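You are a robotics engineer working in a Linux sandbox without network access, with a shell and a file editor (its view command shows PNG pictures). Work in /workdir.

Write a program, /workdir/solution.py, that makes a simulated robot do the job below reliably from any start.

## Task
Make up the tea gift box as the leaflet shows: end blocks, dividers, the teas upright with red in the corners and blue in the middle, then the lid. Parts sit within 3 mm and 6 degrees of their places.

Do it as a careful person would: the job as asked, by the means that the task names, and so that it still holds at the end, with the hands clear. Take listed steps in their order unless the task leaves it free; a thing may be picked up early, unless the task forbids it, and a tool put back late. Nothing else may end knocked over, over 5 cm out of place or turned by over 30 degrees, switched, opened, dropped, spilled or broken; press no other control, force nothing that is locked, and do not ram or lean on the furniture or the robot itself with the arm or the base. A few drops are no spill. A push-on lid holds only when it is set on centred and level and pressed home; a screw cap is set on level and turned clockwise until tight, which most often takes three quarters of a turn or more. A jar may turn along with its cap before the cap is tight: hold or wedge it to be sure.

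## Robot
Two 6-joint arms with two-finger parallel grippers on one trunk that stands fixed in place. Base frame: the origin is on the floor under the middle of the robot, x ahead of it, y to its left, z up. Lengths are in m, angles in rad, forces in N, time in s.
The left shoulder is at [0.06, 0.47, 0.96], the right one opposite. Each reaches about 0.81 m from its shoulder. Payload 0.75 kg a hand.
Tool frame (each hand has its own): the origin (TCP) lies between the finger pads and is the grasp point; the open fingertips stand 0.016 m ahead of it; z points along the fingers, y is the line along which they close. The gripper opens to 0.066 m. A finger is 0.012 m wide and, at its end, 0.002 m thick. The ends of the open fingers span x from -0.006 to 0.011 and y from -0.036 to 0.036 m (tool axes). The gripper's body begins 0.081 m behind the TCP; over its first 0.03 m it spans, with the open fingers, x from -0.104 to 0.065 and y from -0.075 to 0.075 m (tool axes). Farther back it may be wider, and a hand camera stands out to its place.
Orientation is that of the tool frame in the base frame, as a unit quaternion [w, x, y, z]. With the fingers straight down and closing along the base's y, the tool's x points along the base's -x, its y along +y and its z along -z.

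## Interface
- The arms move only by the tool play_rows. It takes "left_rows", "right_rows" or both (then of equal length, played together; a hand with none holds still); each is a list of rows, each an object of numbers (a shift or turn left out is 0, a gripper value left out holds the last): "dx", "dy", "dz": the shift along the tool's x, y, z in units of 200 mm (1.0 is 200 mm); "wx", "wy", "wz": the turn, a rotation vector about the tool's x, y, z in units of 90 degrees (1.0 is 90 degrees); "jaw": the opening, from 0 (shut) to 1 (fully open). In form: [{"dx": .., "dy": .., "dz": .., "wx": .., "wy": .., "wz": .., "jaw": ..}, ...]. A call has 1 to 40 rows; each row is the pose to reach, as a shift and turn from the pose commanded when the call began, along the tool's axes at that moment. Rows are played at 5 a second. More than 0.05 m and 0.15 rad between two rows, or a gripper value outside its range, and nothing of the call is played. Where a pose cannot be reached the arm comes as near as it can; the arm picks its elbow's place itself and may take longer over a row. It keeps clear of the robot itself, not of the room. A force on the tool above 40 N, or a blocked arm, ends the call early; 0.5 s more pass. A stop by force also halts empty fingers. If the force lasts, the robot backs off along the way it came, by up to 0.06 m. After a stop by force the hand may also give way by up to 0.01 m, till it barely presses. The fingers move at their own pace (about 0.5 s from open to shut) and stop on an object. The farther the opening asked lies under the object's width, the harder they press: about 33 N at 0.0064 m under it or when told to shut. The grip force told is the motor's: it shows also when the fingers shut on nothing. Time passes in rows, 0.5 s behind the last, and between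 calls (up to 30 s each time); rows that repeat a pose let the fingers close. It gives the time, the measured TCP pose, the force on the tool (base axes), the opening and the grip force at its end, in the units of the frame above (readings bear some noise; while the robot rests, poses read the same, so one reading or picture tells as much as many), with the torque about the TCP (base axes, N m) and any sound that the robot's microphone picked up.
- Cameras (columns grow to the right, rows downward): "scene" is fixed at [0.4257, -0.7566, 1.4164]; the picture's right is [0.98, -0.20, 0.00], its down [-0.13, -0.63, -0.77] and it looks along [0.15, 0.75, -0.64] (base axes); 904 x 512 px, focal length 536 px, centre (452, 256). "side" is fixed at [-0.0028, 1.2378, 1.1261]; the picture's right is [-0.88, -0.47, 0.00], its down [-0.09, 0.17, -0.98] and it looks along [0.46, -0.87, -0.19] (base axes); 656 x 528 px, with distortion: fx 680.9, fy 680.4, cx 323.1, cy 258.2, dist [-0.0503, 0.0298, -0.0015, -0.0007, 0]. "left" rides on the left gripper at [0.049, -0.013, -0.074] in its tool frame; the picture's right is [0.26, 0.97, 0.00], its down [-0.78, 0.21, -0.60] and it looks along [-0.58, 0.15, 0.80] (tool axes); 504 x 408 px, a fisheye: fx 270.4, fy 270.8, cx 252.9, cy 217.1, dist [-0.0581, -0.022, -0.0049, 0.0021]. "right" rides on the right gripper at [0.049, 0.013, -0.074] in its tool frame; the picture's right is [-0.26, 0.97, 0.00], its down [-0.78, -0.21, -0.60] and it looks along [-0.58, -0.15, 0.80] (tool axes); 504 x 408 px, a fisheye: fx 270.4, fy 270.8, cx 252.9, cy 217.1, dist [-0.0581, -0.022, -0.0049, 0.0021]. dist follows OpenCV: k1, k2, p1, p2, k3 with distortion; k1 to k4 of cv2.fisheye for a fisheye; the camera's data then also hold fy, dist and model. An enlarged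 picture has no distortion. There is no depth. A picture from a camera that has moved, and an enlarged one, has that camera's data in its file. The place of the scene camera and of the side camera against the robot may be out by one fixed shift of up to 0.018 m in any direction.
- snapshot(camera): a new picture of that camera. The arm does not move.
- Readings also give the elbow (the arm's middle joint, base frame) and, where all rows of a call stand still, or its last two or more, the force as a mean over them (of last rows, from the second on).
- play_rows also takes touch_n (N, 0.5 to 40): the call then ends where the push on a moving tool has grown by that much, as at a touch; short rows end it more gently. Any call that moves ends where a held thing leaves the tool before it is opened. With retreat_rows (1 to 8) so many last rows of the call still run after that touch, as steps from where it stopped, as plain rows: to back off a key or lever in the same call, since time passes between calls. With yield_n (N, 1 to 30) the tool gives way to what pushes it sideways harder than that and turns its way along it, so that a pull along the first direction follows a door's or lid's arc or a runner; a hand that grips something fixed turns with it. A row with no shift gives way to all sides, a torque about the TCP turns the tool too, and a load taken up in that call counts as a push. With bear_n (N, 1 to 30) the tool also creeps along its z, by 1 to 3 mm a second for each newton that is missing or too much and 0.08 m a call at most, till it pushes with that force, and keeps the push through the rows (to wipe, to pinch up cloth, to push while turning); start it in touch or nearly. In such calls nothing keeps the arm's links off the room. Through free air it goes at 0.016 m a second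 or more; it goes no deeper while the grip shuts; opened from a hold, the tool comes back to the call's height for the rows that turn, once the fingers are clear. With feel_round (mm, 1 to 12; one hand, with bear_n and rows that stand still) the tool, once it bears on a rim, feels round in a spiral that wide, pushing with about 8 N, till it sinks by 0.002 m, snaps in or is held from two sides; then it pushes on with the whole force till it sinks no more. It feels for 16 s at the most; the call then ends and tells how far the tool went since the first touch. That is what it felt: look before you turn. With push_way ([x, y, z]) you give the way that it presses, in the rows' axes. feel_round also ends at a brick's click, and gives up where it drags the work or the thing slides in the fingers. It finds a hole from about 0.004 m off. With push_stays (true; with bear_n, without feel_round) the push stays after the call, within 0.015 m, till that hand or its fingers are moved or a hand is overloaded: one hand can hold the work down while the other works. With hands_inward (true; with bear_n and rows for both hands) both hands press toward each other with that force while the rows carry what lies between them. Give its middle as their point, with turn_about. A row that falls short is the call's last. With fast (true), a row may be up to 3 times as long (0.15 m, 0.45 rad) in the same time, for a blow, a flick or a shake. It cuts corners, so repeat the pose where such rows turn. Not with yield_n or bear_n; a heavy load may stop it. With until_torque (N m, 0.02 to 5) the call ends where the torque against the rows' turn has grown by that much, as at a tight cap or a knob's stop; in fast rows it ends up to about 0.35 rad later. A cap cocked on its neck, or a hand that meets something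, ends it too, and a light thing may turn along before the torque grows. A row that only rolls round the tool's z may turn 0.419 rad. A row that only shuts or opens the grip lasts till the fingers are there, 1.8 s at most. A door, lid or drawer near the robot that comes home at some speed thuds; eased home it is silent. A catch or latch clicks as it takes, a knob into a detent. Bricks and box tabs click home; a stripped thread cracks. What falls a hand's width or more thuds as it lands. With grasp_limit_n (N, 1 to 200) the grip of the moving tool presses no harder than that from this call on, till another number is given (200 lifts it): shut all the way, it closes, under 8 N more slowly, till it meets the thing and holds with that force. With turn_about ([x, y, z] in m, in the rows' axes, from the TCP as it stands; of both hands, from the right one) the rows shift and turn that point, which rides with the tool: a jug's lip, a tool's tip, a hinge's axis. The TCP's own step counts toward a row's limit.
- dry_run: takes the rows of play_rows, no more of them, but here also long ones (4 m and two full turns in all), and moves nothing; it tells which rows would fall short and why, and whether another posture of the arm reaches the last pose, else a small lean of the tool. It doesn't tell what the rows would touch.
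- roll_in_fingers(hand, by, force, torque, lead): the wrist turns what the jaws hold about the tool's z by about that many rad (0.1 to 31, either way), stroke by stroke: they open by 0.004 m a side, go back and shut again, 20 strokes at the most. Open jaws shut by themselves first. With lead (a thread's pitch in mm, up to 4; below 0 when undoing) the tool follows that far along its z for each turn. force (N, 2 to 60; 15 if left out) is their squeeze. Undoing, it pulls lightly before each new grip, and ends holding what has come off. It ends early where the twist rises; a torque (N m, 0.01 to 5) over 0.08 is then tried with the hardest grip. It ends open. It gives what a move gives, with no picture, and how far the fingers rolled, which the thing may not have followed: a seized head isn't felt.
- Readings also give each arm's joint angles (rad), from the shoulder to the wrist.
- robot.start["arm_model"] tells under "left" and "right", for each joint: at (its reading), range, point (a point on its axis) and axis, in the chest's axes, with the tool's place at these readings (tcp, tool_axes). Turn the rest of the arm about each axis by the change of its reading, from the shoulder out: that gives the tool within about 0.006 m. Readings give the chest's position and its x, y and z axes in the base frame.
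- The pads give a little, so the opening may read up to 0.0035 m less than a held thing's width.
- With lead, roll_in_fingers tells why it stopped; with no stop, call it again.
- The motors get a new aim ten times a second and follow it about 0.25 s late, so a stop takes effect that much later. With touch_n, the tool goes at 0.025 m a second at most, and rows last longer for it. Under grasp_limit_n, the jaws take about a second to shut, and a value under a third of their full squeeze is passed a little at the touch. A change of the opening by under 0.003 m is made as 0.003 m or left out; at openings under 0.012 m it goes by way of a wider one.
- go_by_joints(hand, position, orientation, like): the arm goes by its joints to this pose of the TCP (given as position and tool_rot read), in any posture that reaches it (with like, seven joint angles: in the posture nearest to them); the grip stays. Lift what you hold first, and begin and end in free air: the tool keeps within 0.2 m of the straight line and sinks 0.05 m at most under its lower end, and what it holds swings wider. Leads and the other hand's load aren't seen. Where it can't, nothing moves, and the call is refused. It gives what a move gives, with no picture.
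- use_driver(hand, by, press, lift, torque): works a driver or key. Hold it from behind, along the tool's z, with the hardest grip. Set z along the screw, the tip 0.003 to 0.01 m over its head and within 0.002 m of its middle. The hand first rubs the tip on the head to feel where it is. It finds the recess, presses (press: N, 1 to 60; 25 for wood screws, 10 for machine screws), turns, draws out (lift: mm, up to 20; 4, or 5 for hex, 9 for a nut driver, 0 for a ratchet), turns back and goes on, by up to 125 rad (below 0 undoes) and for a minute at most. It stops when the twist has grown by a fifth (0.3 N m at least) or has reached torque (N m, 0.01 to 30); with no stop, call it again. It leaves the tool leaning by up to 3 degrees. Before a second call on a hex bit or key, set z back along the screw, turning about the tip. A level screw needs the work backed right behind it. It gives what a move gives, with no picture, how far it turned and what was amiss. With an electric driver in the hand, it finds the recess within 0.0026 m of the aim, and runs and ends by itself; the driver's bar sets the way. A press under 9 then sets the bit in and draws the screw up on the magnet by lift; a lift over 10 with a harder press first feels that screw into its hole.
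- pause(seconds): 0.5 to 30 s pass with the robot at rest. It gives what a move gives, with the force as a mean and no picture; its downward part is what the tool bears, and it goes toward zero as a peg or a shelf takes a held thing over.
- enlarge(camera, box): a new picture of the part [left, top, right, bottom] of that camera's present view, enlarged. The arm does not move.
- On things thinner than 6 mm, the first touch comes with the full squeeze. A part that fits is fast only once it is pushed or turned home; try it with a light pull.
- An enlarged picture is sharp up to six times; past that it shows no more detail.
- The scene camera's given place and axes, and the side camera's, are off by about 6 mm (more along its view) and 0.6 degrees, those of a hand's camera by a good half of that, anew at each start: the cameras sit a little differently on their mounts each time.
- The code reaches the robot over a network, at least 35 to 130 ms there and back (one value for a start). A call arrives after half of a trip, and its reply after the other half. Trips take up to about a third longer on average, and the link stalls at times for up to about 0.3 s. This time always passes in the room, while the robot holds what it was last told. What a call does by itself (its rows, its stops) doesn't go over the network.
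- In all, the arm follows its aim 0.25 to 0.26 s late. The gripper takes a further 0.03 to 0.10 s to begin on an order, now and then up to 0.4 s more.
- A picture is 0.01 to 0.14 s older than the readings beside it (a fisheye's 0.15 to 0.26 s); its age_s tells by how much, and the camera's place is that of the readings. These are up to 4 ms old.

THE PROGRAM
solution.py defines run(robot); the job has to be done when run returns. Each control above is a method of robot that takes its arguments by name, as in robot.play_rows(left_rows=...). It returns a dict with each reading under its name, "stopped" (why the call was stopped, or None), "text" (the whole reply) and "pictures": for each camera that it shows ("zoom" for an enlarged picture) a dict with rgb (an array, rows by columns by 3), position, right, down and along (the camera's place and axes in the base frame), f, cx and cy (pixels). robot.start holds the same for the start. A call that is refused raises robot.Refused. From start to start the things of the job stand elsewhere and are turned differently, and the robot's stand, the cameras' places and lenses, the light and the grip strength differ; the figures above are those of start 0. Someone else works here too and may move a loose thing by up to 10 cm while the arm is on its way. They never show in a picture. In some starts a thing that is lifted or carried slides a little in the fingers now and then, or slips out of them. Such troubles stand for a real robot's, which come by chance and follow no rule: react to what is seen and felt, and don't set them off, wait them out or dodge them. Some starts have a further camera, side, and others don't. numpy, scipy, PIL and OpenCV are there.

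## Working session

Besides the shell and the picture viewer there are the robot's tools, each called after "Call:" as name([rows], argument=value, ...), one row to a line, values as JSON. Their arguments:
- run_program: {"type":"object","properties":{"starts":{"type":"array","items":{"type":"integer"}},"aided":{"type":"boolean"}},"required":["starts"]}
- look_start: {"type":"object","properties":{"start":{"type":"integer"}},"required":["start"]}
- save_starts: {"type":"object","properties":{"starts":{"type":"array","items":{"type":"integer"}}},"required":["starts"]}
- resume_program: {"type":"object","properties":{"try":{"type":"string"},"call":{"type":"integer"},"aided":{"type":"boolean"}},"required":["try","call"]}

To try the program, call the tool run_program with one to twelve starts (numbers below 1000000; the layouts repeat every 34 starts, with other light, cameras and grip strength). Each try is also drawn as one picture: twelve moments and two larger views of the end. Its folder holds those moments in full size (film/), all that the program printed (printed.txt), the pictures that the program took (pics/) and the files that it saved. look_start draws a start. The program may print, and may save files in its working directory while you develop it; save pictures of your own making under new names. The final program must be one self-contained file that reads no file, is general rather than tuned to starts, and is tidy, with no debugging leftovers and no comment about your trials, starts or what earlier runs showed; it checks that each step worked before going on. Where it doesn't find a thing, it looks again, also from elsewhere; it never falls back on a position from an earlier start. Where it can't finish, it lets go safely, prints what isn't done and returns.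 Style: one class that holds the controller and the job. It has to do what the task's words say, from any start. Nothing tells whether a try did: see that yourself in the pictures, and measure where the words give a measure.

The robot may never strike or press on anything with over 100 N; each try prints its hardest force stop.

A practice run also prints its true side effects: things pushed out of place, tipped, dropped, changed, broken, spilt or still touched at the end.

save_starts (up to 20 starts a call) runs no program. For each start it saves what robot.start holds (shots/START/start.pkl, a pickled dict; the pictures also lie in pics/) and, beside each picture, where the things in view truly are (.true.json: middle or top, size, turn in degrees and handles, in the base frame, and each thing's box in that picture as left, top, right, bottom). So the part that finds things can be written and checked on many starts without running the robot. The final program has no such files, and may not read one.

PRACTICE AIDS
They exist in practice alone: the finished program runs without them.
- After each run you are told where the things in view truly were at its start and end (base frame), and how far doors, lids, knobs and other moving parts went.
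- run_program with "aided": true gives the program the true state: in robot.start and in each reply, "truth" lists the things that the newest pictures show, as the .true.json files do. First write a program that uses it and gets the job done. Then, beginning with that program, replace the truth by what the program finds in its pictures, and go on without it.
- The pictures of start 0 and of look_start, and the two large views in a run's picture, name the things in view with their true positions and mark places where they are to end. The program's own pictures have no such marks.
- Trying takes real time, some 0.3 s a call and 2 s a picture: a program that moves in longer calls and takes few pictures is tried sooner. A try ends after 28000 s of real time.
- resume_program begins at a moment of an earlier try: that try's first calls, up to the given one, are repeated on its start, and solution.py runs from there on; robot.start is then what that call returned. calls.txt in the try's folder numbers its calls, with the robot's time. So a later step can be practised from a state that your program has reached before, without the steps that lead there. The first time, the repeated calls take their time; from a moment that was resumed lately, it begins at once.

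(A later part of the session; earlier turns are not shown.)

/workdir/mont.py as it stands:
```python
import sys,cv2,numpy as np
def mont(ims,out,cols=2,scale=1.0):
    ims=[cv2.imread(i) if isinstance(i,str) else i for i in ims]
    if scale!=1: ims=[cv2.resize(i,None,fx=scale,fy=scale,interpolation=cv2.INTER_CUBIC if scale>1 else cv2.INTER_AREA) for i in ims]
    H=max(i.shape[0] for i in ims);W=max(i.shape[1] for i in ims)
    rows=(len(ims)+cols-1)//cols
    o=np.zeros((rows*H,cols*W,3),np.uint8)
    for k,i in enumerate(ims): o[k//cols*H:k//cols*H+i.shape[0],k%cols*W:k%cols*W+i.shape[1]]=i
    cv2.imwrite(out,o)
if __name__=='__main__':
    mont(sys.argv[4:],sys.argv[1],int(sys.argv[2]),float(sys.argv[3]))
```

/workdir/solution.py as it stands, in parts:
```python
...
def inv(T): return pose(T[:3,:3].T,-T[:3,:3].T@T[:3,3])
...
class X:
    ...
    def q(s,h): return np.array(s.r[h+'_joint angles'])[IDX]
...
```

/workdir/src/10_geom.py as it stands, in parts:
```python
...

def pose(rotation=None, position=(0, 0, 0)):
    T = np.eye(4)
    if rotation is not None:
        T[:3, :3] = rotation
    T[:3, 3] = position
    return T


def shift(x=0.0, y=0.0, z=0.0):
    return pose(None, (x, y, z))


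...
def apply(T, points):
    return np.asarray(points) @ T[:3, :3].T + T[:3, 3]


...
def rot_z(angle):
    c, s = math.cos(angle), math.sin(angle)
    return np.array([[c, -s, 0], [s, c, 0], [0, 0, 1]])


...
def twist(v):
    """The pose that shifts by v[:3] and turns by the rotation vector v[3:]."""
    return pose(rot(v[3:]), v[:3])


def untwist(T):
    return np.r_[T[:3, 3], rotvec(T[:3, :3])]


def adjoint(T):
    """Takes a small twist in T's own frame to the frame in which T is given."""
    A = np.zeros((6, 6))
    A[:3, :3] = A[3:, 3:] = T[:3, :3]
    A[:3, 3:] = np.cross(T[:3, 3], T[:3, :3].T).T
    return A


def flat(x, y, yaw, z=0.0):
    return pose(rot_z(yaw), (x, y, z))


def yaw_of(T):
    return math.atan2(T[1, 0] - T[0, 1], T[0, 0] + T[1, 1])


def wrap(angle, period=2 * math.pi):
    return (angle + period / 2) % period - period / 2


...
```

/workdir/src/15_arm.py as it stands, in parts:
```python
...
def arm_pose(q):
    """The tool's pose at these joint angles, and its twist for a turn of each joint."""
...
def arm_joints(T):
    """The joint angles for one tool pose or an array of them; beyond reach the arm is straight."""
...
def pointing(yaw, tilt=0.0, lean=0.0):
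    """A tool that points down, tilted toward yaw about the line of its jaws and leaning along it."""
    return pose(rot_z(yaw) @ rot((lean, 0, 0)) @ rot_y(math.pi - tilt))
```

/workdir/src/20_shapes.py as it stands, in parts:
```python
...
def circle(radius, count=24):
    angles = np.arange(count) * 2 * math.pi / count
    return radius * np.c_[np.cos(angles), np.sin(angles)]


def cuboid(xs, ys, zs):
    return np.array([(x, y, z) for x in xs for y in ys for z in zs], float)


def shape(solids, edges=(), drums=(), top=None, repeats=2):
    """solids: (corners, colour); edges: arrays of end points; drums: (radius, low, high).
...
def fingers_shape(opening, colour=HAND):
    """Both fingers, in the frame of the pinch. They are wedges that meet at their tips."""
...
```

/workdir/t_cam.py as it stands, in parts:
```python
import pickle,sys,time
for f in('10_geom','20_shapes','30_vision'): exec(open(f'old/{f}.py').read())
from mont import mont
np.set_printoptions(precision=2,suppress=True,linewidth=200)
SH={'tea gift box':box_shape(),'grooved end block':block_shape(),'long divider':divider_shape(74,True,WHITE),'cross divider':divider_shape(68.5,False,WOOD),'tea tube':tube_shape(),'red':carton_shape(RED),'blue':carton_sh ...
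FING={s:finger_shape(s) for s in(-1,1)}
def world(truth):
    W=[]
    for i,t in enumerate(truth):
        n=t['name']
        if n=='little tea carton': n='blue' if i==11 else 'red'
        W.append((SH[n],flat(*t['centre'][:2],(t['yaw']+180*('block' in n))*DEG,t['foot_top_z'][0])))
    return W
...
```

```bash
cd /workdir; cat > src/30_vision.py <<'E'
# ---------------------------------------------------------------- seeing shapes in a picture
# An item is a pair: a shape and its pose in the camera's frame.

BENCH_TINT = np.array([1.08, 1.0, 0.78])    # pictures are balanced so that the bench has this colour


def ramp(value, low, high):
    return np.clip((value - low) / (high - low), 0, 1)


def colour_maps(rgb):
    """How much each pixel looks like each colour of the parts, from 0 to 1; NONE is the bench."""
    r, g, b = cv2.split(cv2.GaussianBlur(rgb, (0, 0), 0.8))
    total = r + g + b + 40
    warm = (r - b) / (r + b + 30)
    yellowish = (g - b) / (g + b + 30)
    reddish = (r - g) / (r + g + 30)
    maps = np.zeros((HAND + 1,) + r.shape, np.float32)
    maps[GREEN] = ramp(-reddish, 0.02, 0.08) * ramp(yellowish, -0.04, -0.01)
    maps[RED] = ramp((r - 2 * g + b) / total, 0.04, 0.12) * ramp(reddish, 0.06, 0.13)
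    maps[YELLOW] = ramp(yellowish, 0.18, 0.3) * ramp(reddish, 0.25, 0.17)
    maps[BLUE] = ramp(-yellowish, 0.025, 0.08) * ramp(-warm, 0.07, 0.14)
    plain = 1 - maps[GREEN:BLUE + 1].max(0)
    maps[DARK] = ramp(total, 420, 300) * ramp(warm, 0.11, 0.05) * plain
    maps[WHITE] = ramp(total, 280, 400) * ramp(warm, 0.13, 0.07) * plain
    maps[WOOD] = ramp(warm, 0.17, 0.27) * ramp(reddish, 0.03, 0.08) * (1 - maps[RED])
    maps[NONE] = plain * (1 - maps[DARK])
    return maps


def camera_pose(picture):
    u, _, vt = np.linalg.svd(np.column_stack([picture['right'], picture['down'], picture['along']]))
    return pose(u @ vt, picture['position'])


def view_of(picture, gains):
    rgb = picture['rgb'].astype(np.float32) * np.float32(gains)
    return Bag(f=picture['f'], centre=np.array([picture['cx'], picture['cy']]) - 0.5,
               size=np.array(rgb.shape[1::-1]), maps=colour_maps(rgb),
               levels=cv2.GaussianBlur(np.sqrt(rgb + 10), (0, 0), 0.6))


def white_balance(pictures):
    """Gains that give the bench, which is the commonest warm colour in the pictures, its own tint."""
    pixels = np.vstack([picture['rgb'][::4, ::4].reshape(-1, 3) for picture in pictures]).astype(float)
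    pixels = pixels[(pixels.max(1) < 235) & (pixels[:, 1] > 70) & (pixels[:, 0] > 1.1 * pixels[:, 2])]
    return BENCH_TINT / np.median(pixels / pixels[:, 1:2], axis=0)


def project(view, points):
    return points[..., :2] / np.maximum(points[..., 2:], 0.005) * view.f + view.centre


def rays(view, pixels):
    return np.concatenate([(pixels - view.centre) / view.f, np.ones_like(pixels[..., :1])], -1)


def inside(view, pixels, margin=0):
    return ((pixels >= margin) & (pixels <= view.size - 1 - margin)).all(-1)


def lookup(image, pixels):
    """The image's values at pixels (an array of any shape by 2), interpolated."""
    count = pixels.size // 2
    grid = np.zeros((-(-max(count, 1) // 256) * 256, 2), np.float32)
    grid[:count] = pixels.reshape(-1, 2)
    values = cv2.remap(image, grid.reshape(-1, 256, 2), None, cv2.INTER_LINEAR)
    return values.reshape(len(grid), -1)[:count].reshape(pixels.shape[:-1] + image.shape[2:])


def cast(items, directions):
    """What rays from the camera meet first: its depth, the item's number and its colour."""
    depth = np.full(len(directions), np.inf)
    owner, colour = np.full(len(directions), -1), np.full(len(directions), NONE)
    units = directions / np.linalg.norm(directions, axis=1, keepdims=True)
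    for index, (form, T) in enumerate(items):
        middle = apply(T, form.middle)
        outside = middle @ middle - form.radius ** 2
        near = np.flatnonzero(units @ middle > math.sqrt(outside)) if outside > 0 else np.arange(len(units))
        if not len(near):
            continue
        normals = form.planes[:, :3] @ T[:3, :3].T
        along = (normals @ directions[near].T).astype(np.float32)
        along[along == 0] = 1e-9
        reach = (normals @ T[:3, 3] - form.planes[:, 3]).astype(np.float32)[:, None] / along
        enter = np.maximum.reduceat(np.where(along < 0, reach, 0), form.starts)
        leave = np.minimum.reduceat(np.where(along > 0, reach, np.inf), form.starts)
        enter[enter >= leave] = np.inf
        first = enter.min(0)
        wins = first < depth[near]
        hit = near[wins]
        depth[hit], owner[hit], colour[hit] = first[wins], index, form.colours[enter.argmin(0)[wins]]
    return depth, owner, colour


def edge_points(form, eye, step):
    """Points along a shape's edges as seen from eye, their tangents and their edges' numbers."""
    edges, distance = [form.edges], math.hypot(eye[0], eye[1])
    for radius, low, high in form.drums:
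        if distance > radius:
            for angle in math.atan2(eye[1], eye[0]) + np.array([-1, 1]) * math.acos(radius / distance):
                edges.append([[(radius * math.cos(angle), radius * math.sin(angle), z) for z in (low, high)]])
    edges = np.concatenate(edges)
    spans = edges[:, 1] - edges[:, 0]
    lengths = np.linalg.norm(spans, axis=1)
    counts = np.round(lengths / step).astype(int)
    number = np.repeat(np.arange(len(edges)), counts)
    fraction = (np.arange(len(number)) - np.repeat(np.cumsum(counts) - counts, counts) + 0.5) / counts[number]
    points = [edges[number, 0] + spans[number] * fraction[:, None]]
    tangents, numbers = [spans[number] / lengths[number, None]], [number]
    for radius, low, high in form.drums:
        ring = circle(1.0, max(16, int(2 * math.pi * radius / step)))
        for j, z in enumerate((low, high)):
            points.append(np.c_[ring * radius, np.full(len(ring), z)])
            tangents.append(np.c_[-ring[:, 1], ring[:, 0], np.zeros(len(ring))])
            numbers.append(len(edges) + 4 * j + np.arange(len(ring)) * 4 // len(ring))
    return np.vstack(points), np.vstack(tangents), np.concatenate(numbers)


def visible_edges(view, item, others):
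    """The points of an item's edges that the camera should see, and the colours on both sides of them."""
    form, T = item
    eye = inv(T)[:3, 3]
    step = min(5 * max(np.linalg.norm(eye - form.middle), 0.06) / view.f, max(form.radius / 20, 3 * MM))
    points, tangents, edge = edge_points(form, eye, step)
    points = apply(T, points)
    pixels = project(view, points)
    along = project(view, points + tangents @ T[:3, :3].T * 1e-4) - pixels
    length = np.linalg.norm(along, axis=1)
    keep = (points[:, 2] > 0.02) & inside(view, pixels, 5) & (length * points[:, 2] > 0.25e-4 * view.f)
    points, pixels, edge = points[keep], pixels[keep], edge[keep]
    normal = along[keep, ::-1] * (1, -1) / length[keep, None]
    probes = rays(view, np.vstack([pixels + offset * normal for offset in (0, -2.5, 2.5)]))
    depth, owner, colour = (found.reshape(3, -1) for found in cast([item] + others, probes))
    screened = (owner[1:] > 0) & (depth[1:] < points[:, 2] - 4 * MM)
    keep = (depth[0] > points[:, 2] - 0.4 * MM) & ~screened.any(0) & (colour != HAND).all(0)
    x, y, w = (points[keep, 0] / points[keep, 2], points[keep, 1] / points[keep, 2], 1 / points[keep, 2])
    u, v = normal[keep].T
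    rates = view.f * np.column_stack([u * w, v * w, -(u * x + v * y) * w, -u * x * y - v * (1 + y * y),
                                      u * (1 + x * x) + v * x * y, v * x - u * y])
    return Bag(edge=edge[keep], pixel=pixels[keep], normal=normal[keep], colours=colour[1:, keep].T,
               scale=view.f * w, rates=rates @ adjoint(T), outline=(owner[1, keep] == 0) != (owner[2, keep] == 0),
               share=keep.sum() * step / form.radius)


def edge_candidates(view, samples, reach):
    """For each sample the likeliest edges across it: their offsets in pixels and their merits."""
    offsets = np.arange(-reach - 3, reach + 4)
    line = samples.pixel[:, None] + offsets[None, :, None] * samples.normal[:, None]
    aside = (samples.normal[:, ::-1] * (1.5, -1.5))[:, None]
    profile = sum(lookup(view.levels, line + k * aside) for k in (-1, 0, 1)) / 3
    step = profile[:, 2:] - profile[:, :-2]
    grey = step.mean(2)
    strength = np.sqrt(grey ** 2 + 2 * ((step - grey[..., None]) ** 2).sum(2))
    left, peak, right = strength[:, 1:-3], strength[:, 2:-2], strength[:, 3:-1]
    exact = offsets[3:-3] + 0.5 * (left - right) / np.minimum(left - 2 * peak + right, -1e-6)
    merit = peak ** 2 / (peak ** 2 + 0.35 ** 2) * ((peak > left) & (peak >= right) & (peak > 0.12))
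    merit *= inside(view, line[:, 3:-3], 3)
    likeness = np.zeros(line.shape[:2], np.float32)
    for colour in np.unique(samples.colours[samples.colours != NONE]):
        sign = (samples.colours[:, 1] == colour).astype(int) - (samples.colours[:, 0] == colour)
        rows = np.flatnonzero(sign)
        likeness[rows] += sign[rows, None] * lookup(view.maps[colour], line[rows])
    merit *= np.clip(0.5 + 0.7 * (likeness[:, 5:-1] - likeness[:, 1:-5]), 0.1, 1)
    best = np.argsort(-merit, axis=1)[:, :3 + reach // 5]
    merit = np.take_along_axis(merit, best, 1)
    return np.where(merit > 0, np.take_along_axis(exact, best, 1), 0).astype(np.float32), merit


def search_edges(view, samples, rates, rng):
    """The step, in units of its spread, that lays most samples on edges; rates take it to pixels."""
    reach = int(np.clip(2.7 * np.percentile(np.linalg.norm(rates, axis=1), 85), 4, 48))
    offsets, merit = edge_candidates(view, samples, reach)
    apart = (np.arange(-reach - 1, reach + 2, dtype=np.float32) - offsets[..., None]) ** 2
    rows = np.arange(len(rates)) * (2 * reach + 3) + reach + 1
    trials, blur = np.vstack([np.zeros(6), rng.normal(size=(600, 6))]), max(reach / 7, 1.5)
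    while True:
        table = (merit[..., None] * np.exp(apart / (-2 * blur ** 2))).max(1)
        table[:, [0, -1]] = 0
        moved = np.rint(trials @ rates.T).clip(-reach - 1, reach + 1).astype(int)
        score = 120 * table.ravel()[rows + moved].mean(1) - 0.5 * (trials ** 2).sum(1)
        elite = trials[np.argsort(-score)[:40]]
        if blur < 1.1:
            return elite[0]
        local = np.linalg.cholesky(np.linalg.inv(rates.T @ rates / len(rates) * 3 / blur ** 2 + 2 * np.eye(6)))
        a, b, c = elite[rng.integers(40, size=(3, 300))]
        trials = np.vstack([elite, a + (b - c) * rng.uniform(0, 0.7, (300, 1)) + rng.normal(size=(300, 6)) @ local.T])
        blur *= 0.75


def colour_cover(view, item, others, samples):
    """The share of the item's visible surface that has the colour it should have."""
    low, high = samples.pixel.min(0), samples.pixel.max(0)
    pixels = np.dstack(np.meshgrid(*np.linspace(low, high, 22).T)).reshape(-1, 2)
    _, owner, colour = cast([item] + others, rays(view, pixels))
    agrees = []
    for each in np.unique(colour[owner == 0]):
        likeness = view.maps[each]
        if each in (WHITE, WOOD):
            likeness = 1 - np.maximum(view.maps[GREEN], view.maps[BLUE])
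        agrees.append(lookup(likeness, pixels[(owner == 0) & (colour == each)]))
    return float(np.concatenate(agrees).mean()) if agrees else 0.0


def match(view, item, others, spread, rng):
    """Fits an item to the picture, within a spread (the covariance of its twist) of where it is.

    Gives its pose, the information and the pull of the edges on its twist there, and the share of
    its edges and colour that the picture bears out; None if too little of it is in view.
    """
    form, start = item
    values, vectors = np.linalg.eigh(spread)
    root, z = vectors * np.sqrt(np.maximum(values, 1e-14)), np.zeros(6)
    for blur in (None, 2.2, 1.3, 1.0):
        T = start @ twist(root @ z)
        samples = visible_edges(view, (form, T), others)
        if len(samples.edge) < 14:
            return None
        rates = samples.rates @ root
        if blur is None:
            z = search_edges(view, samples, rates, rng)
            continue
        offsets, merit = edge_candidates(view, samples, int(2 + 2 * blur))
        step = np.zeros(6)
        for _ in range(4):
            near = merit * np.exp(-0.5 * ((offsets - (rates @ step)[:, None]) / blur) ** 2)
            total = near.sum(1)
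            wanted, sure = (near * offsets).sum(1) / (total + 1e-9), total / (total + 0.1)
            bias = 0.25 ** 2 + (0.12 * MM * samples.scale) ** 2
            weight = sure / ((0.6 * blur) ** 2 + np.bincount(samples.edge, sure)[samples.edge] * bias)
            step = np.linalg.solve(rates.T @ (rates * weight[:, None]) + np.eye(6), rates.T @ (weight * wanted) - z)
        z = z + step
    borne = np.minimum(total / 0.25, 1)
    return Bag(pose=T, information=samples.rates.T @ (samples.rates * weight[:, None]),
               pull=samples.rates.T @ (weight * wanted), samples=samples, borne=borne, share=samples.share,
               support=float(np.average(borne, weights=1 + 1.0 * samples.outline)),
               cover=colour_cover(view, (form, T), others, samples))


def bench_grid(step, z=0.0):
    x, y = np.meshgrid(np.arange(0.16, 0.96, step), np.arange(-0.8, 0.72, step), indexing='ij')
    return np.dstack([x, y, np.full(x.shape, z)])


def outline_hits(view, camera, form, others, count):
    """Poses on the bench at which the picture, laid flat at the shape's top, shows its outline."""
    step = (2.5 if form.radius < 0.1 else 4) * MM
    grid = bench_grid(step, form.top)
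    points = apply(inv(camera), grid)
    seen = inside(view, project(view, points), 3) & (points[..., 2] > 0.03)
    if seen.sum() < 100:
        return []
    rows, columns = np.flatnonzero(seen.any(1)), np.flatnonzero(seen.any(0))
    crop = np.s_[rows[0]:rows[-1] + 1, columns[0]:columns[-1] + 1]
    grid, points, seen = grid[crop], points[crop], seen[crop]
    seen[seen] = cast(others, points[seen] / points[seen][:, 2:])[0] > points[seen][:, 2]
    seen = cv2.erode(seen.astype(np.float32), np.ones((3, 3)))
    pixels = project(view, points)
    levels = lookup(view.levels, pixels)
    gx, gy = (cv2.Sobel(levels, -1, dx, 1 - dx) * seen[..., None] for dx in (0, 1))
    energy, *field = (cv2.GaussianBlur(part.sum(2), (0, 0), 0.9)
                      for part in (gx * gx + gy * gy, gy * gy - gx * gx, -2 * gx * gy))
    field = [part / (energy + 12) for part in field]
    colour = cv2.GaussianBlur(lookup(view.maps[form.colours[0]], pixels) * seen, (0, 0), 1.0)
    outline, tangents, _ = edge_points(form, np.zeros(3), step / 2)
    level = (np.abs(outline[:, 2] - form.top) < 1e-4) & (np.abs(tangents[:, 2]) < 0.1)
    outline, angles = outline[level], np.arctan2(tangents[level, 1], tangents[level, 0])
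    half = int(np.linalg.norm(outline, axis=1).max() / step) + 2
    turns = max(1, round(2 * math.pi / max(form.repeats, 2) / (2.0 * step / form.radius)))
    best, best_yaw = np.zeros(seen.shape, np.float32), np.zeros(seen.shape)
    for yaw in np.arange(turns) * 2 * math.pi / max(form.repeats, 2) / turns:
        def mean_along(image, values):
            kernel = np.zeros((2 * half + 1,) * 2, np.float32)
            np.add.at(kernel, tuple(np.rint(outline @ rot_z(yaw).T / step + half).astype(int).T[:2]), values)
            return cv2.filter2D(image, -1, kernel / len(outline), borderType=cv2.BORDER_CONSTANT)

        edges = mean_along(field[0], np.cos(2 * (angles + yaw))) + mean_along(field[1], np.sin(2 * (angles + yaw)))
        score = np.maximum(edges, 0) * (0.1 + np.minimum(mean_along(colour, 1.0), 0.5))
        best_yaw[score > best] = yaw
        best = np.maximum(best, score)
    peaks = np.argwhere((best == cv2.dilate(best, np.ones((9, 9)))) & (best > 0.03))
    peaks = peaks[np.argsort(-best[tuple(peaks.T)])[:count]]
    return [flat(*grid[i, j, :2], best_yaw[i, j]) for i, j in peaks]


E
cat > dev.py <<'E'
import pickle,sys,time,json,glob,os
for f in('10_geom','15_arm','20_shapes','30_vision'): exec(compile(open(f'/workdir/src/{f}.py').read(),f,'exec'))
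from mont import mont
np.set_printoptions(precision=2,suppress=True,linewidth=200)
U6=np.array([MM]*3+[DEG]*3)
def kind_of(i,t):
    n=t['name']
    return {'tea gift box':'box','grooved end block':'block','long divider':'long','cross divider':'cross','tea tube':'yellow'}.get(n) or ('blue' if i==11 else 'red')
def true_things(truth): return [(kind_of(i,t),flat(*t['centre'][:2],(t['yaw']+180*('block' in t['name']))*DEG,t['foot_top_z'][0]-.74)) for i,t in enumerate(truth)]
def draw(im,m,col=None,txt=None):
    for p,b in zip(m.samples.pixel,m.borne): cv2.circle(im,(int(p[0]*16),int(p[1]*16)),13,col or ((255,0,255) if b>.5 else (0,0,255)),-1,cv2.LINE_AA,4)
    if txt: p=m.samples.pixel.mean(0); cv2.putText(im,txt,(int(p[0])-25,int(p[1])),0,.42,(0,0,0),3); cv2.putText(im,txt,(int(p[0])-25,int(p[1])),0,.42,(255,255,0),1)
E
cat > t_a.py <<'E'
exec(open('dev.py').read())
rng=np.random.default_rng(0); ims=[]
def quat(q): return Rotation.from_quat([q[1],q[2],q[3],q[0]]).as_matrix()
s=int(sys.argv[1])
log=pickle.load(open(f'runs/011_start{s}/log.pkl','rb')); P=[e['pictures']['zoom'] for e in log if e['name']=='enlarge']
st=pickle.load(open(f'shots/{s}/start.pkl','rb'))
for h,hand in enumerate(('left','right')):
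    Q=P[4*h:4*h+4]; g=white_balance(Q); TG=inv(pose(quat(st[hand+'_tool_rot']),st[hand+'_position']))@camera_pose(st['pictures'][hand])
    v=view_of(dict(Q[0],rgb=np.median([p['rgb'] for p in Q],0)),g); T=inv(TG)@PINCH; A=adjoint(inv(T))
    m=match(v,(fingers_shape(.066,DARK),T),[],A@np.diag(np.array([5]*3+[.25]*3)**2*U6**2)@A.T,rng); print(hand,m.support,m.cover,untwist(inv(TG)@PINCH@inv(m.pose))/U6); F=[(fingers_shape(.066),m.pose)]
    for p in Q:
        v=view_of(p,g); C=shift(0,0,-.74)@camera_pose(p); im=p['rgb'][:,:,::-1].copy(); t0=time.time(); th=0
        for kind,n in(('box',2),('lid',2),('rack',2),('leaflet',2),('block',4),('red',6),('blue',2),('yellow',6)):
            form=FULL_RACK if kind=='rack' else SHAPES[kind]; t1=time.time(); H=outline_hits(v,C,form,F,n); th+=time.time()-t1
            for T in H:
                m=match(v,(form,inv(C)@T),F,np.diag((np.array([5,5,8,3,3,5])*U6)**2),rng)
                if m and m.support>.5 and m.cover>.25: draw(im,m,txt='%s %d %d'%(kind[:3],m.support*100,m.cover*100))
        print('%.1f %.1f'%(time.time()-t0,th),end='; '); ims.append(im)
mont(ims,'v/a.png',4,1)
E
export OMP_NUM_THREADS=1 OPENBLAS_NUM_THREADS=1; python3 t_a.py 0
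```

```text
left 0.9889849257870311 0.7685639262199402 [-0.62  3.89  6.55 -0.02  0.01 -0.36]
3.0 2.7; 3.5 3.2; 2.7 2.4; 2.1 1.9; right 0.9871608068613154 0.8176921010017395 [ 1.21  4.22  1.6  -0.08 -0.02 -0.14]
2.9 2.6; 3.6 3.3; 2.9 2.6; 2.4 2.1; 
```

View /workdir/v/a.png

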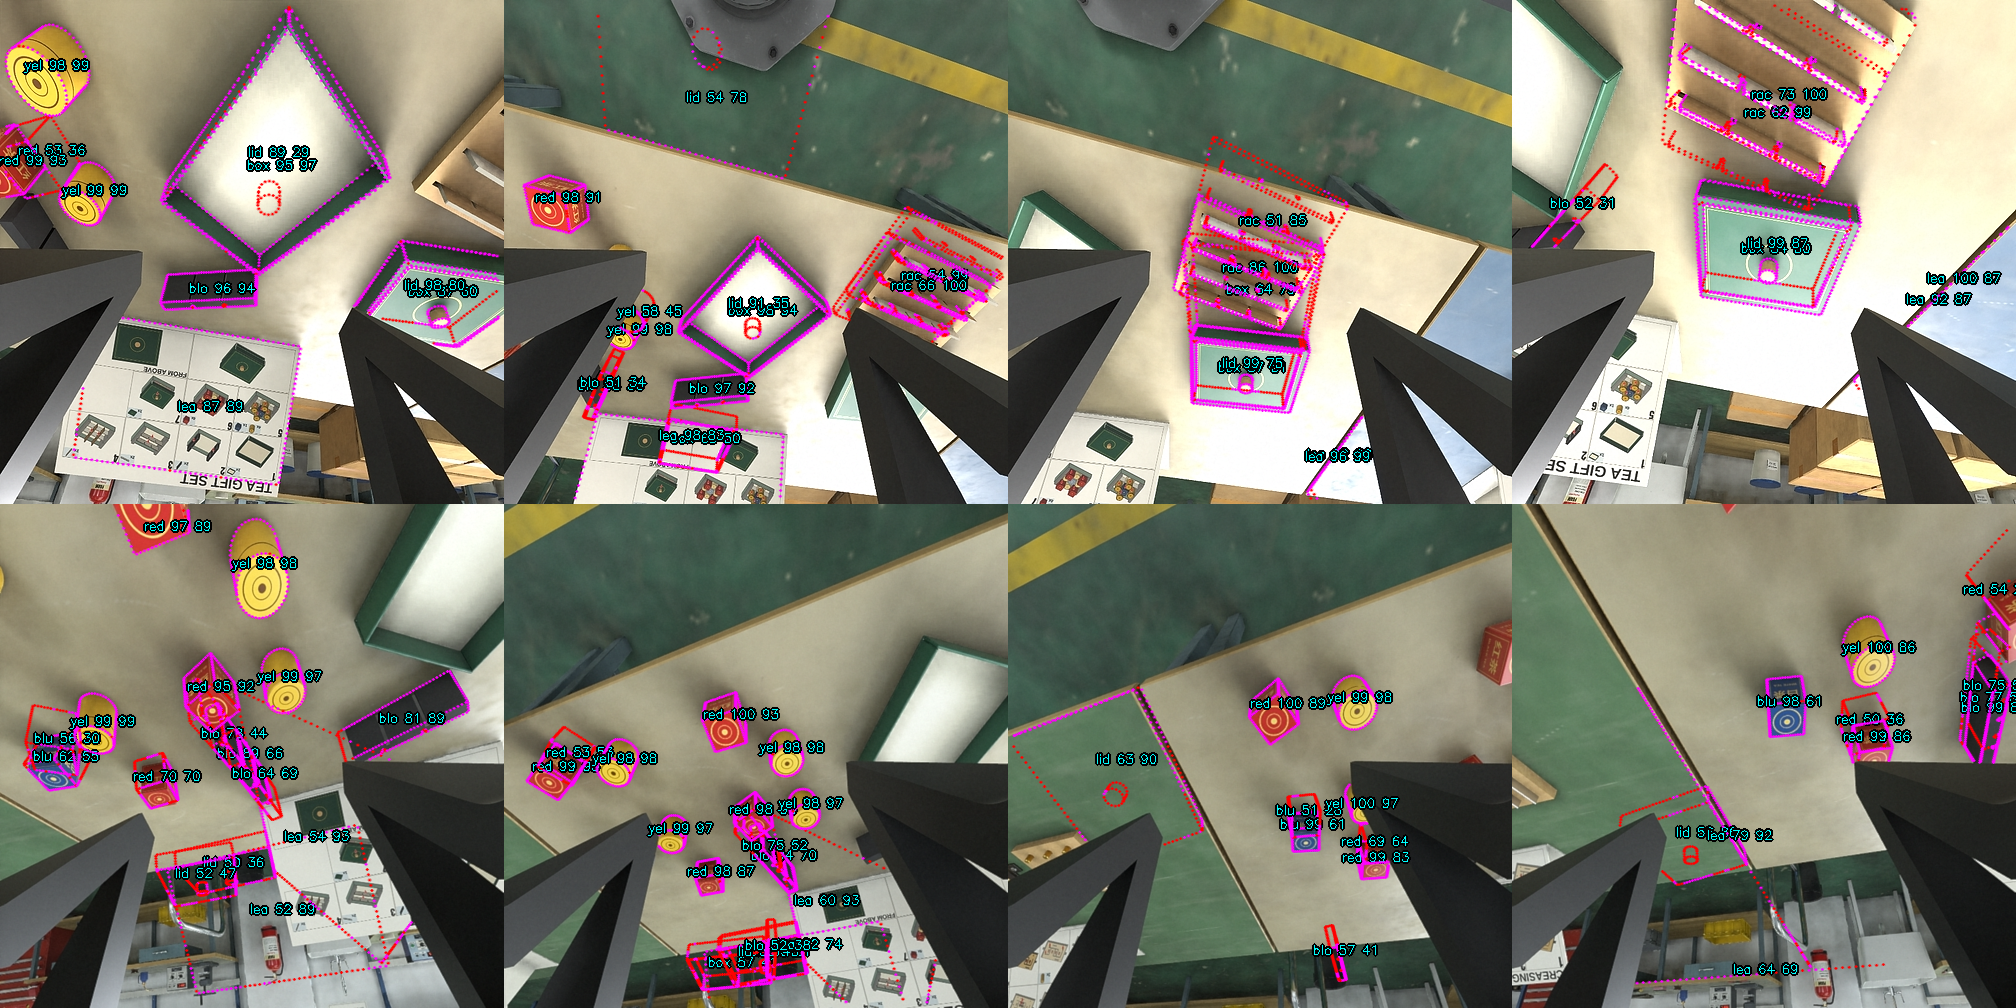

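```bash
cd /workdir; cat > src/35_grasps.py <<'E'
# ---------------------------------------------------------------- the job's places and grasps
# The work frame is the base frame with its origin raised to the bench top.

BENCH_HEIGHT = 0.74                         # a first guess; the pictures measure it
FLOOR, PITCH = 4 * MM, 47 * MM              # the box's floor, and from cell to cell
CLEAR = 80 * MM                             # what is carried passes over everything at this height
PICTURE = [110, 30, 400, 300]               # the part of a hand camera's view that is used
TEAS = ('yellow', 'blue', 'red')
COUNTS = {'box': 1, 'lid': 1, 'rack': 1, 'leaflet': 1, 'block': 2, 'red': 4, 'yellow': 4, 'blue': 1}
PLACES = (
    [('block', flat(-side * 77.3 * MM, 0, math.pi * (side < 0), FLOOR)) for side in (1, -1)]
    + [('long', flat(0, side * PITCH / 2, 0, FLOOR)) for side in (1, -1)]
    + [('cross', flat(side * PITCH / 2, 0, math.pi / 2, FLOOR)) for side in (1, -1)]
    + [('yellow', flat(i * PITCH, j * PITCH, 0, FLOOR)) for i, j in ((1, 0), (-1, 0), (0, 1), (0, -1))]
    + [('blue', flat(0, 0, 0, FLOOR))]
    + [('red', flat(i * PITCH, j * PITCH, 0, FLOOR)) for i in (1, -1) for j in (1, -1)]
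    + [('lid', flat(0, 0, 0, 27 * MM))])
UNREACHABLE = 40.0                          # a cost from which on a way of holding is ruled out


def grip(width, opening, force, top, depth, yaws, tilts, entry, play, leans=(0,), offsets=(0,)):
    """How a part is held, in millimetres, newtons and degrees.

    entry is the height of its foot at which it meets the box or what is in it, play how far off it may
    be there. The tool's poses are in the part's frame; leaning and off-centre ones only serve to move
    it about the bench.
    """
    ways = np.array([(yaw, tilt, lean, offset) for yaw in yaws for tilt in tilts for lean in leans
                     for offset in offsets], float)
    tools = np.array([shift(offset * MM * math.cos(yaw * DEG), offset * MM * math.sin(yaw * DEG), (top - depth) * MM)
                      @ pointing(yaw * DEG, tilt * DEG, lean * DEG) @ inv(PINCH) for yaw, tilt, lean, offset in ways])
    _, tilt, lean, offset = ways.T
    return Bag(width=width * MM, opening=opening * MM, force=force, entry=entry * MM, play=play * MM, tools=tools,
               plain=(lean == 0) & (offset == 0),
               cost=((tilt - 3) / 22) ** 2 + (tilt < 0) * 0.3 + (lean / 11) ** 2 + np.abs(offset) / 25)


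TILTS = (-20, -10, 0, 7, 14, 21, 28)
GRIPS = {
    'block': grip(16, 36, 18, 56, 12, (90, -90), TILTS + (35,), 40, 0.7, (0, -20, 20), (0, -45, 45)),
    'long': grip(3, 16, 30, 36, 11, (0,), TILTS, 60, 0.3),
    'cross': grip(3, 16, 30, 36, 10, (0,), TILTS, 40, 0.8),
    'red': grip(41, 62, 10, 52.5, 10, (0,), TILTS + (35, 42), 40, 0.9, (0, -18, 18)),
    'yellow': grip(41, 62, 10, 52.5, 10, (0,), TILTS + (35, 42), 40, 1.0),
    'lid': grip(22, 50, 30, 58, 12, range(0, 180, 20), TILTS + (35,), 40, 0.7)}
GRIPS['blue'] = GRIPS['red']


def symmetries(form):
    return np.array([flat(0, 0, 2 * math.pi * k / form.repeats) for k in range(form.repeats)])


def hand_points(opening):
    """Points on the outside of the fingers, the gripper's body and its cameras, in the tool's frame."""
    points = [(4 + x, side * (opening / MM / 2 + 1.25 + 0.452 * h), 16 - h) for side in (-1, 1)
              for h in (0, 5, 10, 16, 24, 36, 50, 66) for x in (-5.1 - 0.357 * h, 0, 5.1 + 0.194 * h)]
    for xs, ys, zs in (((-20, 20), (-75, 75), (-81,)), ((35, 67), (-28, 0, 28), (-68, -95)),
                       ((-104, -70), (-25, 25), (-81, -120)), ((-40, 40), (-40, 40), (-190,))):
        points += list(cuboid(xs, ys, zs))
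    return np.array(points) * MM


def corners_of(form):
    return cuboid(*zip(form.low, form.high))


def footprint(form):
    """Points at most 25 mm apart over the rectangle that a shape covers."""
    xs, ys = (np.linspace(low, high, int((high - low) / 0.025) + 2) for low, high in zip(form.low[:2], form.high))
    return cuboid(xs, ys, (0,))


def carry_points(poses, points):
    """The points at each of an array of poses."""
    return np.swapaxes(poses[..., :3, :3] @ points.T + poses[..., :3, 3:], -1, -2)


def distance_to(form, T, points):
    """About how far points are from a shape at pose T; below zero they are in it."""
    local = apply(inv(T), points)
    apart = np.maximum(form.low - local, local - form.high).max(-1)
    near = apart < 30 * MM
    heights = local[near] @ form.planes[:, :3].T + form.planes[:, 3]
    apart[near] = np.maximum.reduceat(heights, form.starts, axis=1).min(1) if near.any() else 0
    return apart


def flat_distance(form, poses, points):
    """How far the nearest of some points is from a shape's footprint, at each of an array of poses."""
    local = (points[:, :2] - poses[..., None, :2, 3]) @ poses[..., :2, :2]
    beyond = np.maximum(form.low[:2] - local, local - form.high[:2])
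    return (np.linalg.norm(np.maximum(beyond, 0), axis=-1) + np.minimum(beyond.max(-1), 0)).min(-1)


def lifted(poses, height):
    poses = poses.copy()
    poses[..., 2, 3] += height
    return poses


Setback = RuntimeWarning                    # a step went wrong, and the job goes on from what is seen


E
cat > src/40_model.py <<'E'
class TeaBoxJob:
    """Makes up the tea gift box, and holds the controller that it is done with.

    All that is known of the arms' errors and of the things' places is kept in one Kalman filter. Its
    nodes are poses on a parent (the stand, an arm's link, a hand, the box); the hands' cameras feed it.
    """

    def __init__(self, robot):
        self.robot, self.reply = robot, robot.start
        self.rng = np.random.default_rng(0)
        self.cov, self.nodes, self.things = np.zeros((0, 0)), [], []
        self.stand = self.add_node(None, shift(z=-BENCH_HEIGHT), (0, 0, 12, 0.3, 0.3, 0))
        self.arms = [self.make_arm('left', 1), self.make_arm('right', -1)]
        self.box = self.bench = None
        self.filled = [None] * len(PLACES)

    # ------------------------------------------------------------ what is known

    @staticmethod
    def variances(sigmas):
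        return np.diag((np.array(sigmas) * np.repeat([MM, DEG], 3)) ** 2)

    def add_node(self, parent, local, sigmas):
        """sigmas: the doubt along and about its own axes, in millimetres and degrees."""
        node = Bag(at=slice(len(self.cov), len(self.cov) + 6), parent=parent, pose=local, rates=np.eye(6))
        self.cov = block_diag(self.cov, self.variances(sigmas))
        self.nodes.append(node)
        return node

    def make_arm(self, name, side):
        arm = Bag(name=name, side=side, shoulder=shift(0.06, 0.47 * side, 0.96), offsets=np.zeros(6), load=None,
                  gains=None, opening=JAW_SPAN, command=None, q=None,
                  lag=np.array([[-3, -4, -11, -3, 2, -4.5], [3, 26, 5, 4, 8, 3]]) * 1e-3)
        arm.base = self.add_node(self.stand, arm.shoulder, (3, 3, 3, 0.4, 0.4, 0.4))
        arm.links = self.add_node(arm.base, np.eye(4), np.zeros(6))
        self.cov[arm.links.at, arm.links.at] = np.diag((np.array([1.5, 0.8, 0.8, 4.5, 2, 3.5]) * DEG) ** 2)
        arm.wrist = self.add_node(arm.links, np.eye(4), (2, 2, 2, 0.4, 0.4, 0.4))
        arm.hand = self.add_node(arm.wrist, np.eye(4), np.zeros(6))
        read = self.read_pose(arm)
        arm.mount = arm.given_mount = inv(read) @ camera_pose(self.robot.start['pictures'][name])
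        self.set_joints(arm, read)
        arm.command = inv(arm.shoulder) @ read
        return arm

    def read_pose(self, arm):
        w, x, y, z = self.reply[arm.name + '_tool_rot']
        return pose(Rotation.from_quat([x, y, z, w]).as_matrix(), self.reply[arm.name + '_position'])

    def set_joints(self, arm, read):
        """Takes in a read tool pose. The hand's own small error is forgotten as the arm moves."""
        q = arm_joints(inv(arm.shoulder) @ read)
        kept = 0.0 if arm.q is None else math.exp(-np.abs(q - arm.q).sum() / 0.6)
        arm.q, at = q, arm.hand.at
        arm.links.pose, arm.links.rates = arm_pose(q + arm.offsets)
        arm.hand.pose = twist(kept * untwist(arm.hand.pose))
        self.cov[at] *= kept
        self.cov[:, at] *= kept
        self.cov[at, at] += (1.005 - kept ** 2) * self.variances((0.7, 0.7, 0.7, 0.22, 0.22, 0.22))

    def where(self, node):
        return np.eye(4) if node is None else self.where(node.parent) @ node.pose

    def rates(self, node):
        """How the node twists, in its own frame, with the filter's state."""
        if node is None:
            return np.zeros((6, len(self.cov)))
        rates = adjoint(inv(node.pose)) @ self.rates(node.parent)
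        rates[:, node.at] += node.rates
        return rates

    def relative(self, thing, node):
        """A thing's pose in the frame of a node, and how it twists there with the filter's state."""
        T = inv(self.where(node)) @ self.where(thing)
        return T, self.rates(thing) - adjoint(inv(T)) @ self.rates(node)

    def doubt(self, thing, sigmas):
        self.cov[thing.at, thing.at] += self.variances(sigmas)

    def attach(self, thing, parent):
        thing.pose, rates = self.relative(thing, parent)
        thing.parent = parent
        self.cov[thing.at] = rates @ self.cov
        self.cov[:, thing.at] = self.cov @ rates.T

    def put(self, thing, parent, local, sigmas):
        """Forgets all about where a thing was."""
        thing.parent, thing.pose = parent, local
        self.cov[thing.at] = self.cov[:, thing.at] = 0
        self.doubt(thing, sigmas)

    def add_thing(self, kind, form, parent, local, sigmas):
        thing = self.add_node(parent, local, sigmas)
        vars(thing).update(kind=kind, form=form, lost=False, sides_known=form.repeats > 1 or kind == 'leaflet')
        self.things.append(thing)
        return thing

    def of_kind(self, *kinds):
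        return [thing for thing in self.things if thing.kind in kinds]

    def correct(self, change):
        for node in self.nodes:
            if change[node.at].any():
                node.pose = node.pose @ twist(change[node.at])
        for arm in self.arms:
            arm.offsets = arm.offsets + change[arm.links.at]
            arm.links.pose, arm.links.rates = arm_pose(arm.q + arm.offsets)

    def surprise(self, arm, thing, fit):
        """The squared number of standard deviations by which a fit differs from what was expected."""
        T, rates = self.relative(thing, arm.hand)
        off = untwist(inv(fit.pose) @ inv(arm.mount) @ T)
        return off @ np.linalg.solve(np.eye(6) + fit.information @ rates @ self.cov @ rates.T, fit.information @ off)

    def fuse(self, arm, thing, fit):
        """Takes a fit of a thing in this arm's picture into the filter."""
        change = np.zeros(len(self.cov))
        for _ in range(4):
            T, rates = self.relative(thing, arm.hand)
            off = untwist(inv(fit.pose) @ inv(arm.mount) @ T) - rates @ change
            shared = self.cov @ rates.T
            gain = shared @ np.linalg.inv(np.eye(6) + fit.information @ rates @ shared)
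            step = gain @ (fit.pull - fit.information @ off) - change
            self.correct(step)
            change += step
            if np.abs(step).max() < 3 * MM:
                break
        self.cov -= gain @ fit.information @ shared.T
        self.cov = (self.cov + self.cov.T) / 2

E
cat > src/45_look.py <<'E'
    # ------------------------------------------------------------ looking

    def photograph(self, arm):
        return self.robot.enlarge(camera=arm.name, box=PICTURE)['pictures']['zoom']

    def enter(self, arm, picture):
        """Makes the filter's arm stand as it did for this picture."""
        self.set_joints(arm, camera_pose(picture) @ inv(arm.given_mount))
        return view_of(picture, arm.gains)

    def camera(self, arm):
        return self.where(arm.hand) @ arm.mount

    def calibrate_camera(self, arm, pictures):
        """Measures the camera's colour cast, and its place on the hand from the open fingers."""
        arm.gains = white_balance(pictures)
        view = view_of(dict(pictures[0], rgb=np.median([picture['rgb'] for picture in pictures], 0)), arm.gains)
        fingers = (fingers_shape(arm.opening, DARK), inv(arm.given_mount) @ PINCH)
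        carry = adjoint(inv(fingers[1]))
        spread = carry @ self.variances((5, 5, 5, 0.25, 0.25, 0.25)) @ carry.T
        fit = max((match(view, fingers, [], spread, self.rng) for _ in range(4)), key=lambda fit: fit.support)
        arm.mount = PINCH @ inv(fit.pose)
        return fit.support > 0.8

    def scene(self, arm, without=()):
        """The items that this arm's camera has before it."""
        back = inv(self.camera(arm))
        return [(fingers_shape(arm.opening), inv(arm.mount) @ PINCH)] + [
            (thing.form, back @ self.where(thing)) for thing in self.things if not thing.lost and thing not in without]

    def freedom(self, thing):
        """How far a thing may have shifted unnoticed, in millimetres and degrees."""
        if thing.parent is None:
            return np.array([3, 3, 0, 0, 0, 3.0])
        return np.array([1.5, 1.5, 3, 2, 2, 1.5] if thing.parent in self.things else [3, 3, 3, 4, 4, 2])

    def fit_thing(self, arm, view, thing, guess=None, slack=0.3):
        """Fits a thing near where it is expected, or near a guess of its pose."""
        T, rates = self.relative(thing, arm.hand)
        spread = rates @ self.cov @ rates.T + self.variances(slack * self.freedom(thing) + 0.05)
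        if guess is not None:
            T, rows = inv(self.where(arm.hand)) @ guess, [0, 1, 5]
            spread += self.variances((30, 30, 0, 0, 0, 30))
            seen = spread[np.ix_(rows, rows)] + self.variances((5, 5, 0, 0, 0, 6))[np.ix_(rows, rows)]
            spread -= spread[:, rows] @ np.linalg.solve(seen, spread[rows])
        others = self.scene(arm, [thing] + [other for other in self.things if other.parent is thing])
        others += [(other.form, inv(arm.mount) @ T @ other.pose) for other in self.things
                   if other.parent is thing and not other.lost]
        return match(view, (thing.form, inv(arm.mount) @ T), others, spread, self.rng)

    @staticmethod
    def convincing(thing, fit, least=0.8):
        printed = thing.kind in ('rack', 'leaflet', 'long', 'cross')
        return fit is not None and fit.support > least - 0.15 * printed and fit.cover > 0.42

    def check(self, arm, view, thing):
        """Follows a thing in a picture: True if it is there, False if not, None if that can't be told."""
        for slack in (0.3, 1.2, 2.5):
            fit = self.fit_thing(arm, view, thing, slack=slack)
            if fit is None or fit.share < 1.0:
                return None
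            if self.convincing(thing, fit):
                for _ in range(6):
                    if self.surprise(arm, thing, fit) < 25:
                        self.doubt(thing, self.freedom(thing) * 0.02)
                        self.fuse(arm, thing, fit)
                        return True
                    self.doubt(thing, self.freedom(thing) * slack)
                    slack *= 1.5
                return None
        return False if fit.share > 3 and min(fit.support, fit.cover + 0.2) < 0.55 else None

    def follow(self, arm, view, focus=(), extra=3):
        """Checks the things of the focus and the nearest others in view; gives those that were seen."""
        back, seen = inv(self.camera(arm)), []
        middles = [(apply(back @ self.where(thing), thing.form.middle), thing) for thing in self.things
                   if not thing.lost and thing not in focus and thing.kind != 'leaflet']
        near = [(np.linalg.norm(middle) / math.sqrt(thing.form.radius), thing) for middle, thing in middles
                if middle[2] > 0.03 and inside(view, project(view, middle), -view.f * thing.form.radius / middle[2] / 2)]
        for thing in list(focus) + [thing for _, thing in sorted(near, key=lambda pair: pair[0])]:
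            if len(seen) >= len(focus) + extra:
                break
            found = self.check(arm, view, thing)
            if found:
                seen.append(thing)
            elif found is False and thing.parent is None:
                if self.detect(arm, view, thing, within=0.16):
                    seen.append(thing)
                elif np.linalg.norm(apply(back, self.where(thing)[:3, 3])) < 0.32:
                    thing.lost = True
        return seen

    def look(self, arm, *focus, extra=2):
        return self.follow(arm, self.enter(arm, self.photograph(arm)), focus, extra)

    def detections(self, arm, view, thing, within=math.inf):
        """Fits of a thing wherever its outline shows on the bench and nothing else is known to be."""
        fits, was = [], self.where(thing)
        others = [other for other in self.things if other is not thing and not other.lost and other.parent is None]
        for guess in outline_hits(view, self.camera(arm), thing.form, self.scene(arm)[:1], 3 + COUNTS[thing.kind]):
            if np.linalg.norm(guess[:2, 3] - was[:2, 3]) > within or (
                    thing.kind == 'leaflet' and abs(wrap(yaw_of(guess), math.pi)) > 25 * DEG):
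                continue
            guess = guess @ flat(0, 0, -wrap(yaw_of(guess) - yaw_of(was), 2 * math.pi / max(thing.form.repeats, 2))
                                 * 0 + self.nearest_turn(thing.form, guess, was, max(thing.form.repeats, 2)))
            if any(flat_distance(other.form, other.pose, guess[None, :3, 3]) < 2 * MM for other in others):
                continue
            fit = self.fit_thing(arm, view, thing, guess)
            if fit is not None and fit.share > (2.2 if thing.kind == 'leaflet' else 4) and fit.cover > 0.55:
                fits.append(fit)
        return sorted(fits, key=lambda fit: -fit.support * min(fit.share, 8) ** 0.2)

    @staticmethod
    def nearest_turn(form, T, wanted, repeats=None):
        """The turn about its axis that leaves a shape as it is and its yaw nearest to the wanted one's."""
        apart = yaw_of(wanted) - yaw_of(T)
        return apart - wrap(apart, 2 * math.pi / (repeats or form.repeats))

    def adopt(self, arm, thing, fit):
        """Takes a thing to be where a fit has it."""
        T = self.camera(arm) @ fit.pose
        if thing.lost or self.surprise(arm, thing, fit) > 25:
            self.put(thing, None, flat(T[0, 3], T[1, 3], yaw_of(T)), (60, 60, 0, 0, 0, 20))
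            thing.sides_known = thing.form.repeats > 1 or thing.kind in ('leaflet', 'rack') and not thing.lost
        thing.lost = False
        self.fuse(arm, thing, fit)

    def detect(self, arm, view, thing, within=math.inf):
        fits = [fit for fit in self.detections(arm, view, thing, within) if self.convincing(thing, fit, 0.9)]
        if fits:
            self.adopt(arm, thing, fits[0])
        return bool(fits)

    def aim_at(self, arm, point, distance, roll=0.0):
        """The most upright tool pose in reach that has a point well in the camera's view."""
        apart = np.array(point[:2]) - self.where(arm.base)[:2, 3]
        yaw = math.atan2(apart[1], apart[0])
        tools = np.array([shift(*point[:2], 0.03) @ pointing(yaw, tilt * DEG) @ flat(0, 0, roll, -distance)
                          for tilt in range(0, 61, 4)])
        return tools[np.argmin(self.strain(arm, tools) + np.arange(len(tools)) * 0.3)]

    def scan(self, arm, shots):
        """Looks for the things that are lost in pictures, the surest first."""
        for picture in shots:
            view = self.enter(arm, picture)
            if not self.box.lost:
                self.follow(arm, view, extra=20)
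            for kind in COUNTS:
                while any(thing.lost for thing in self.of_kind(kind)):
                    thing = next(thing for thing in self.of_kind(kind) if thing.lost)
                    if kind in ('rack', 'leaflet') or not self.detect(arm, view, thing):
                        break

E
echo ok
```

```text
ok
```

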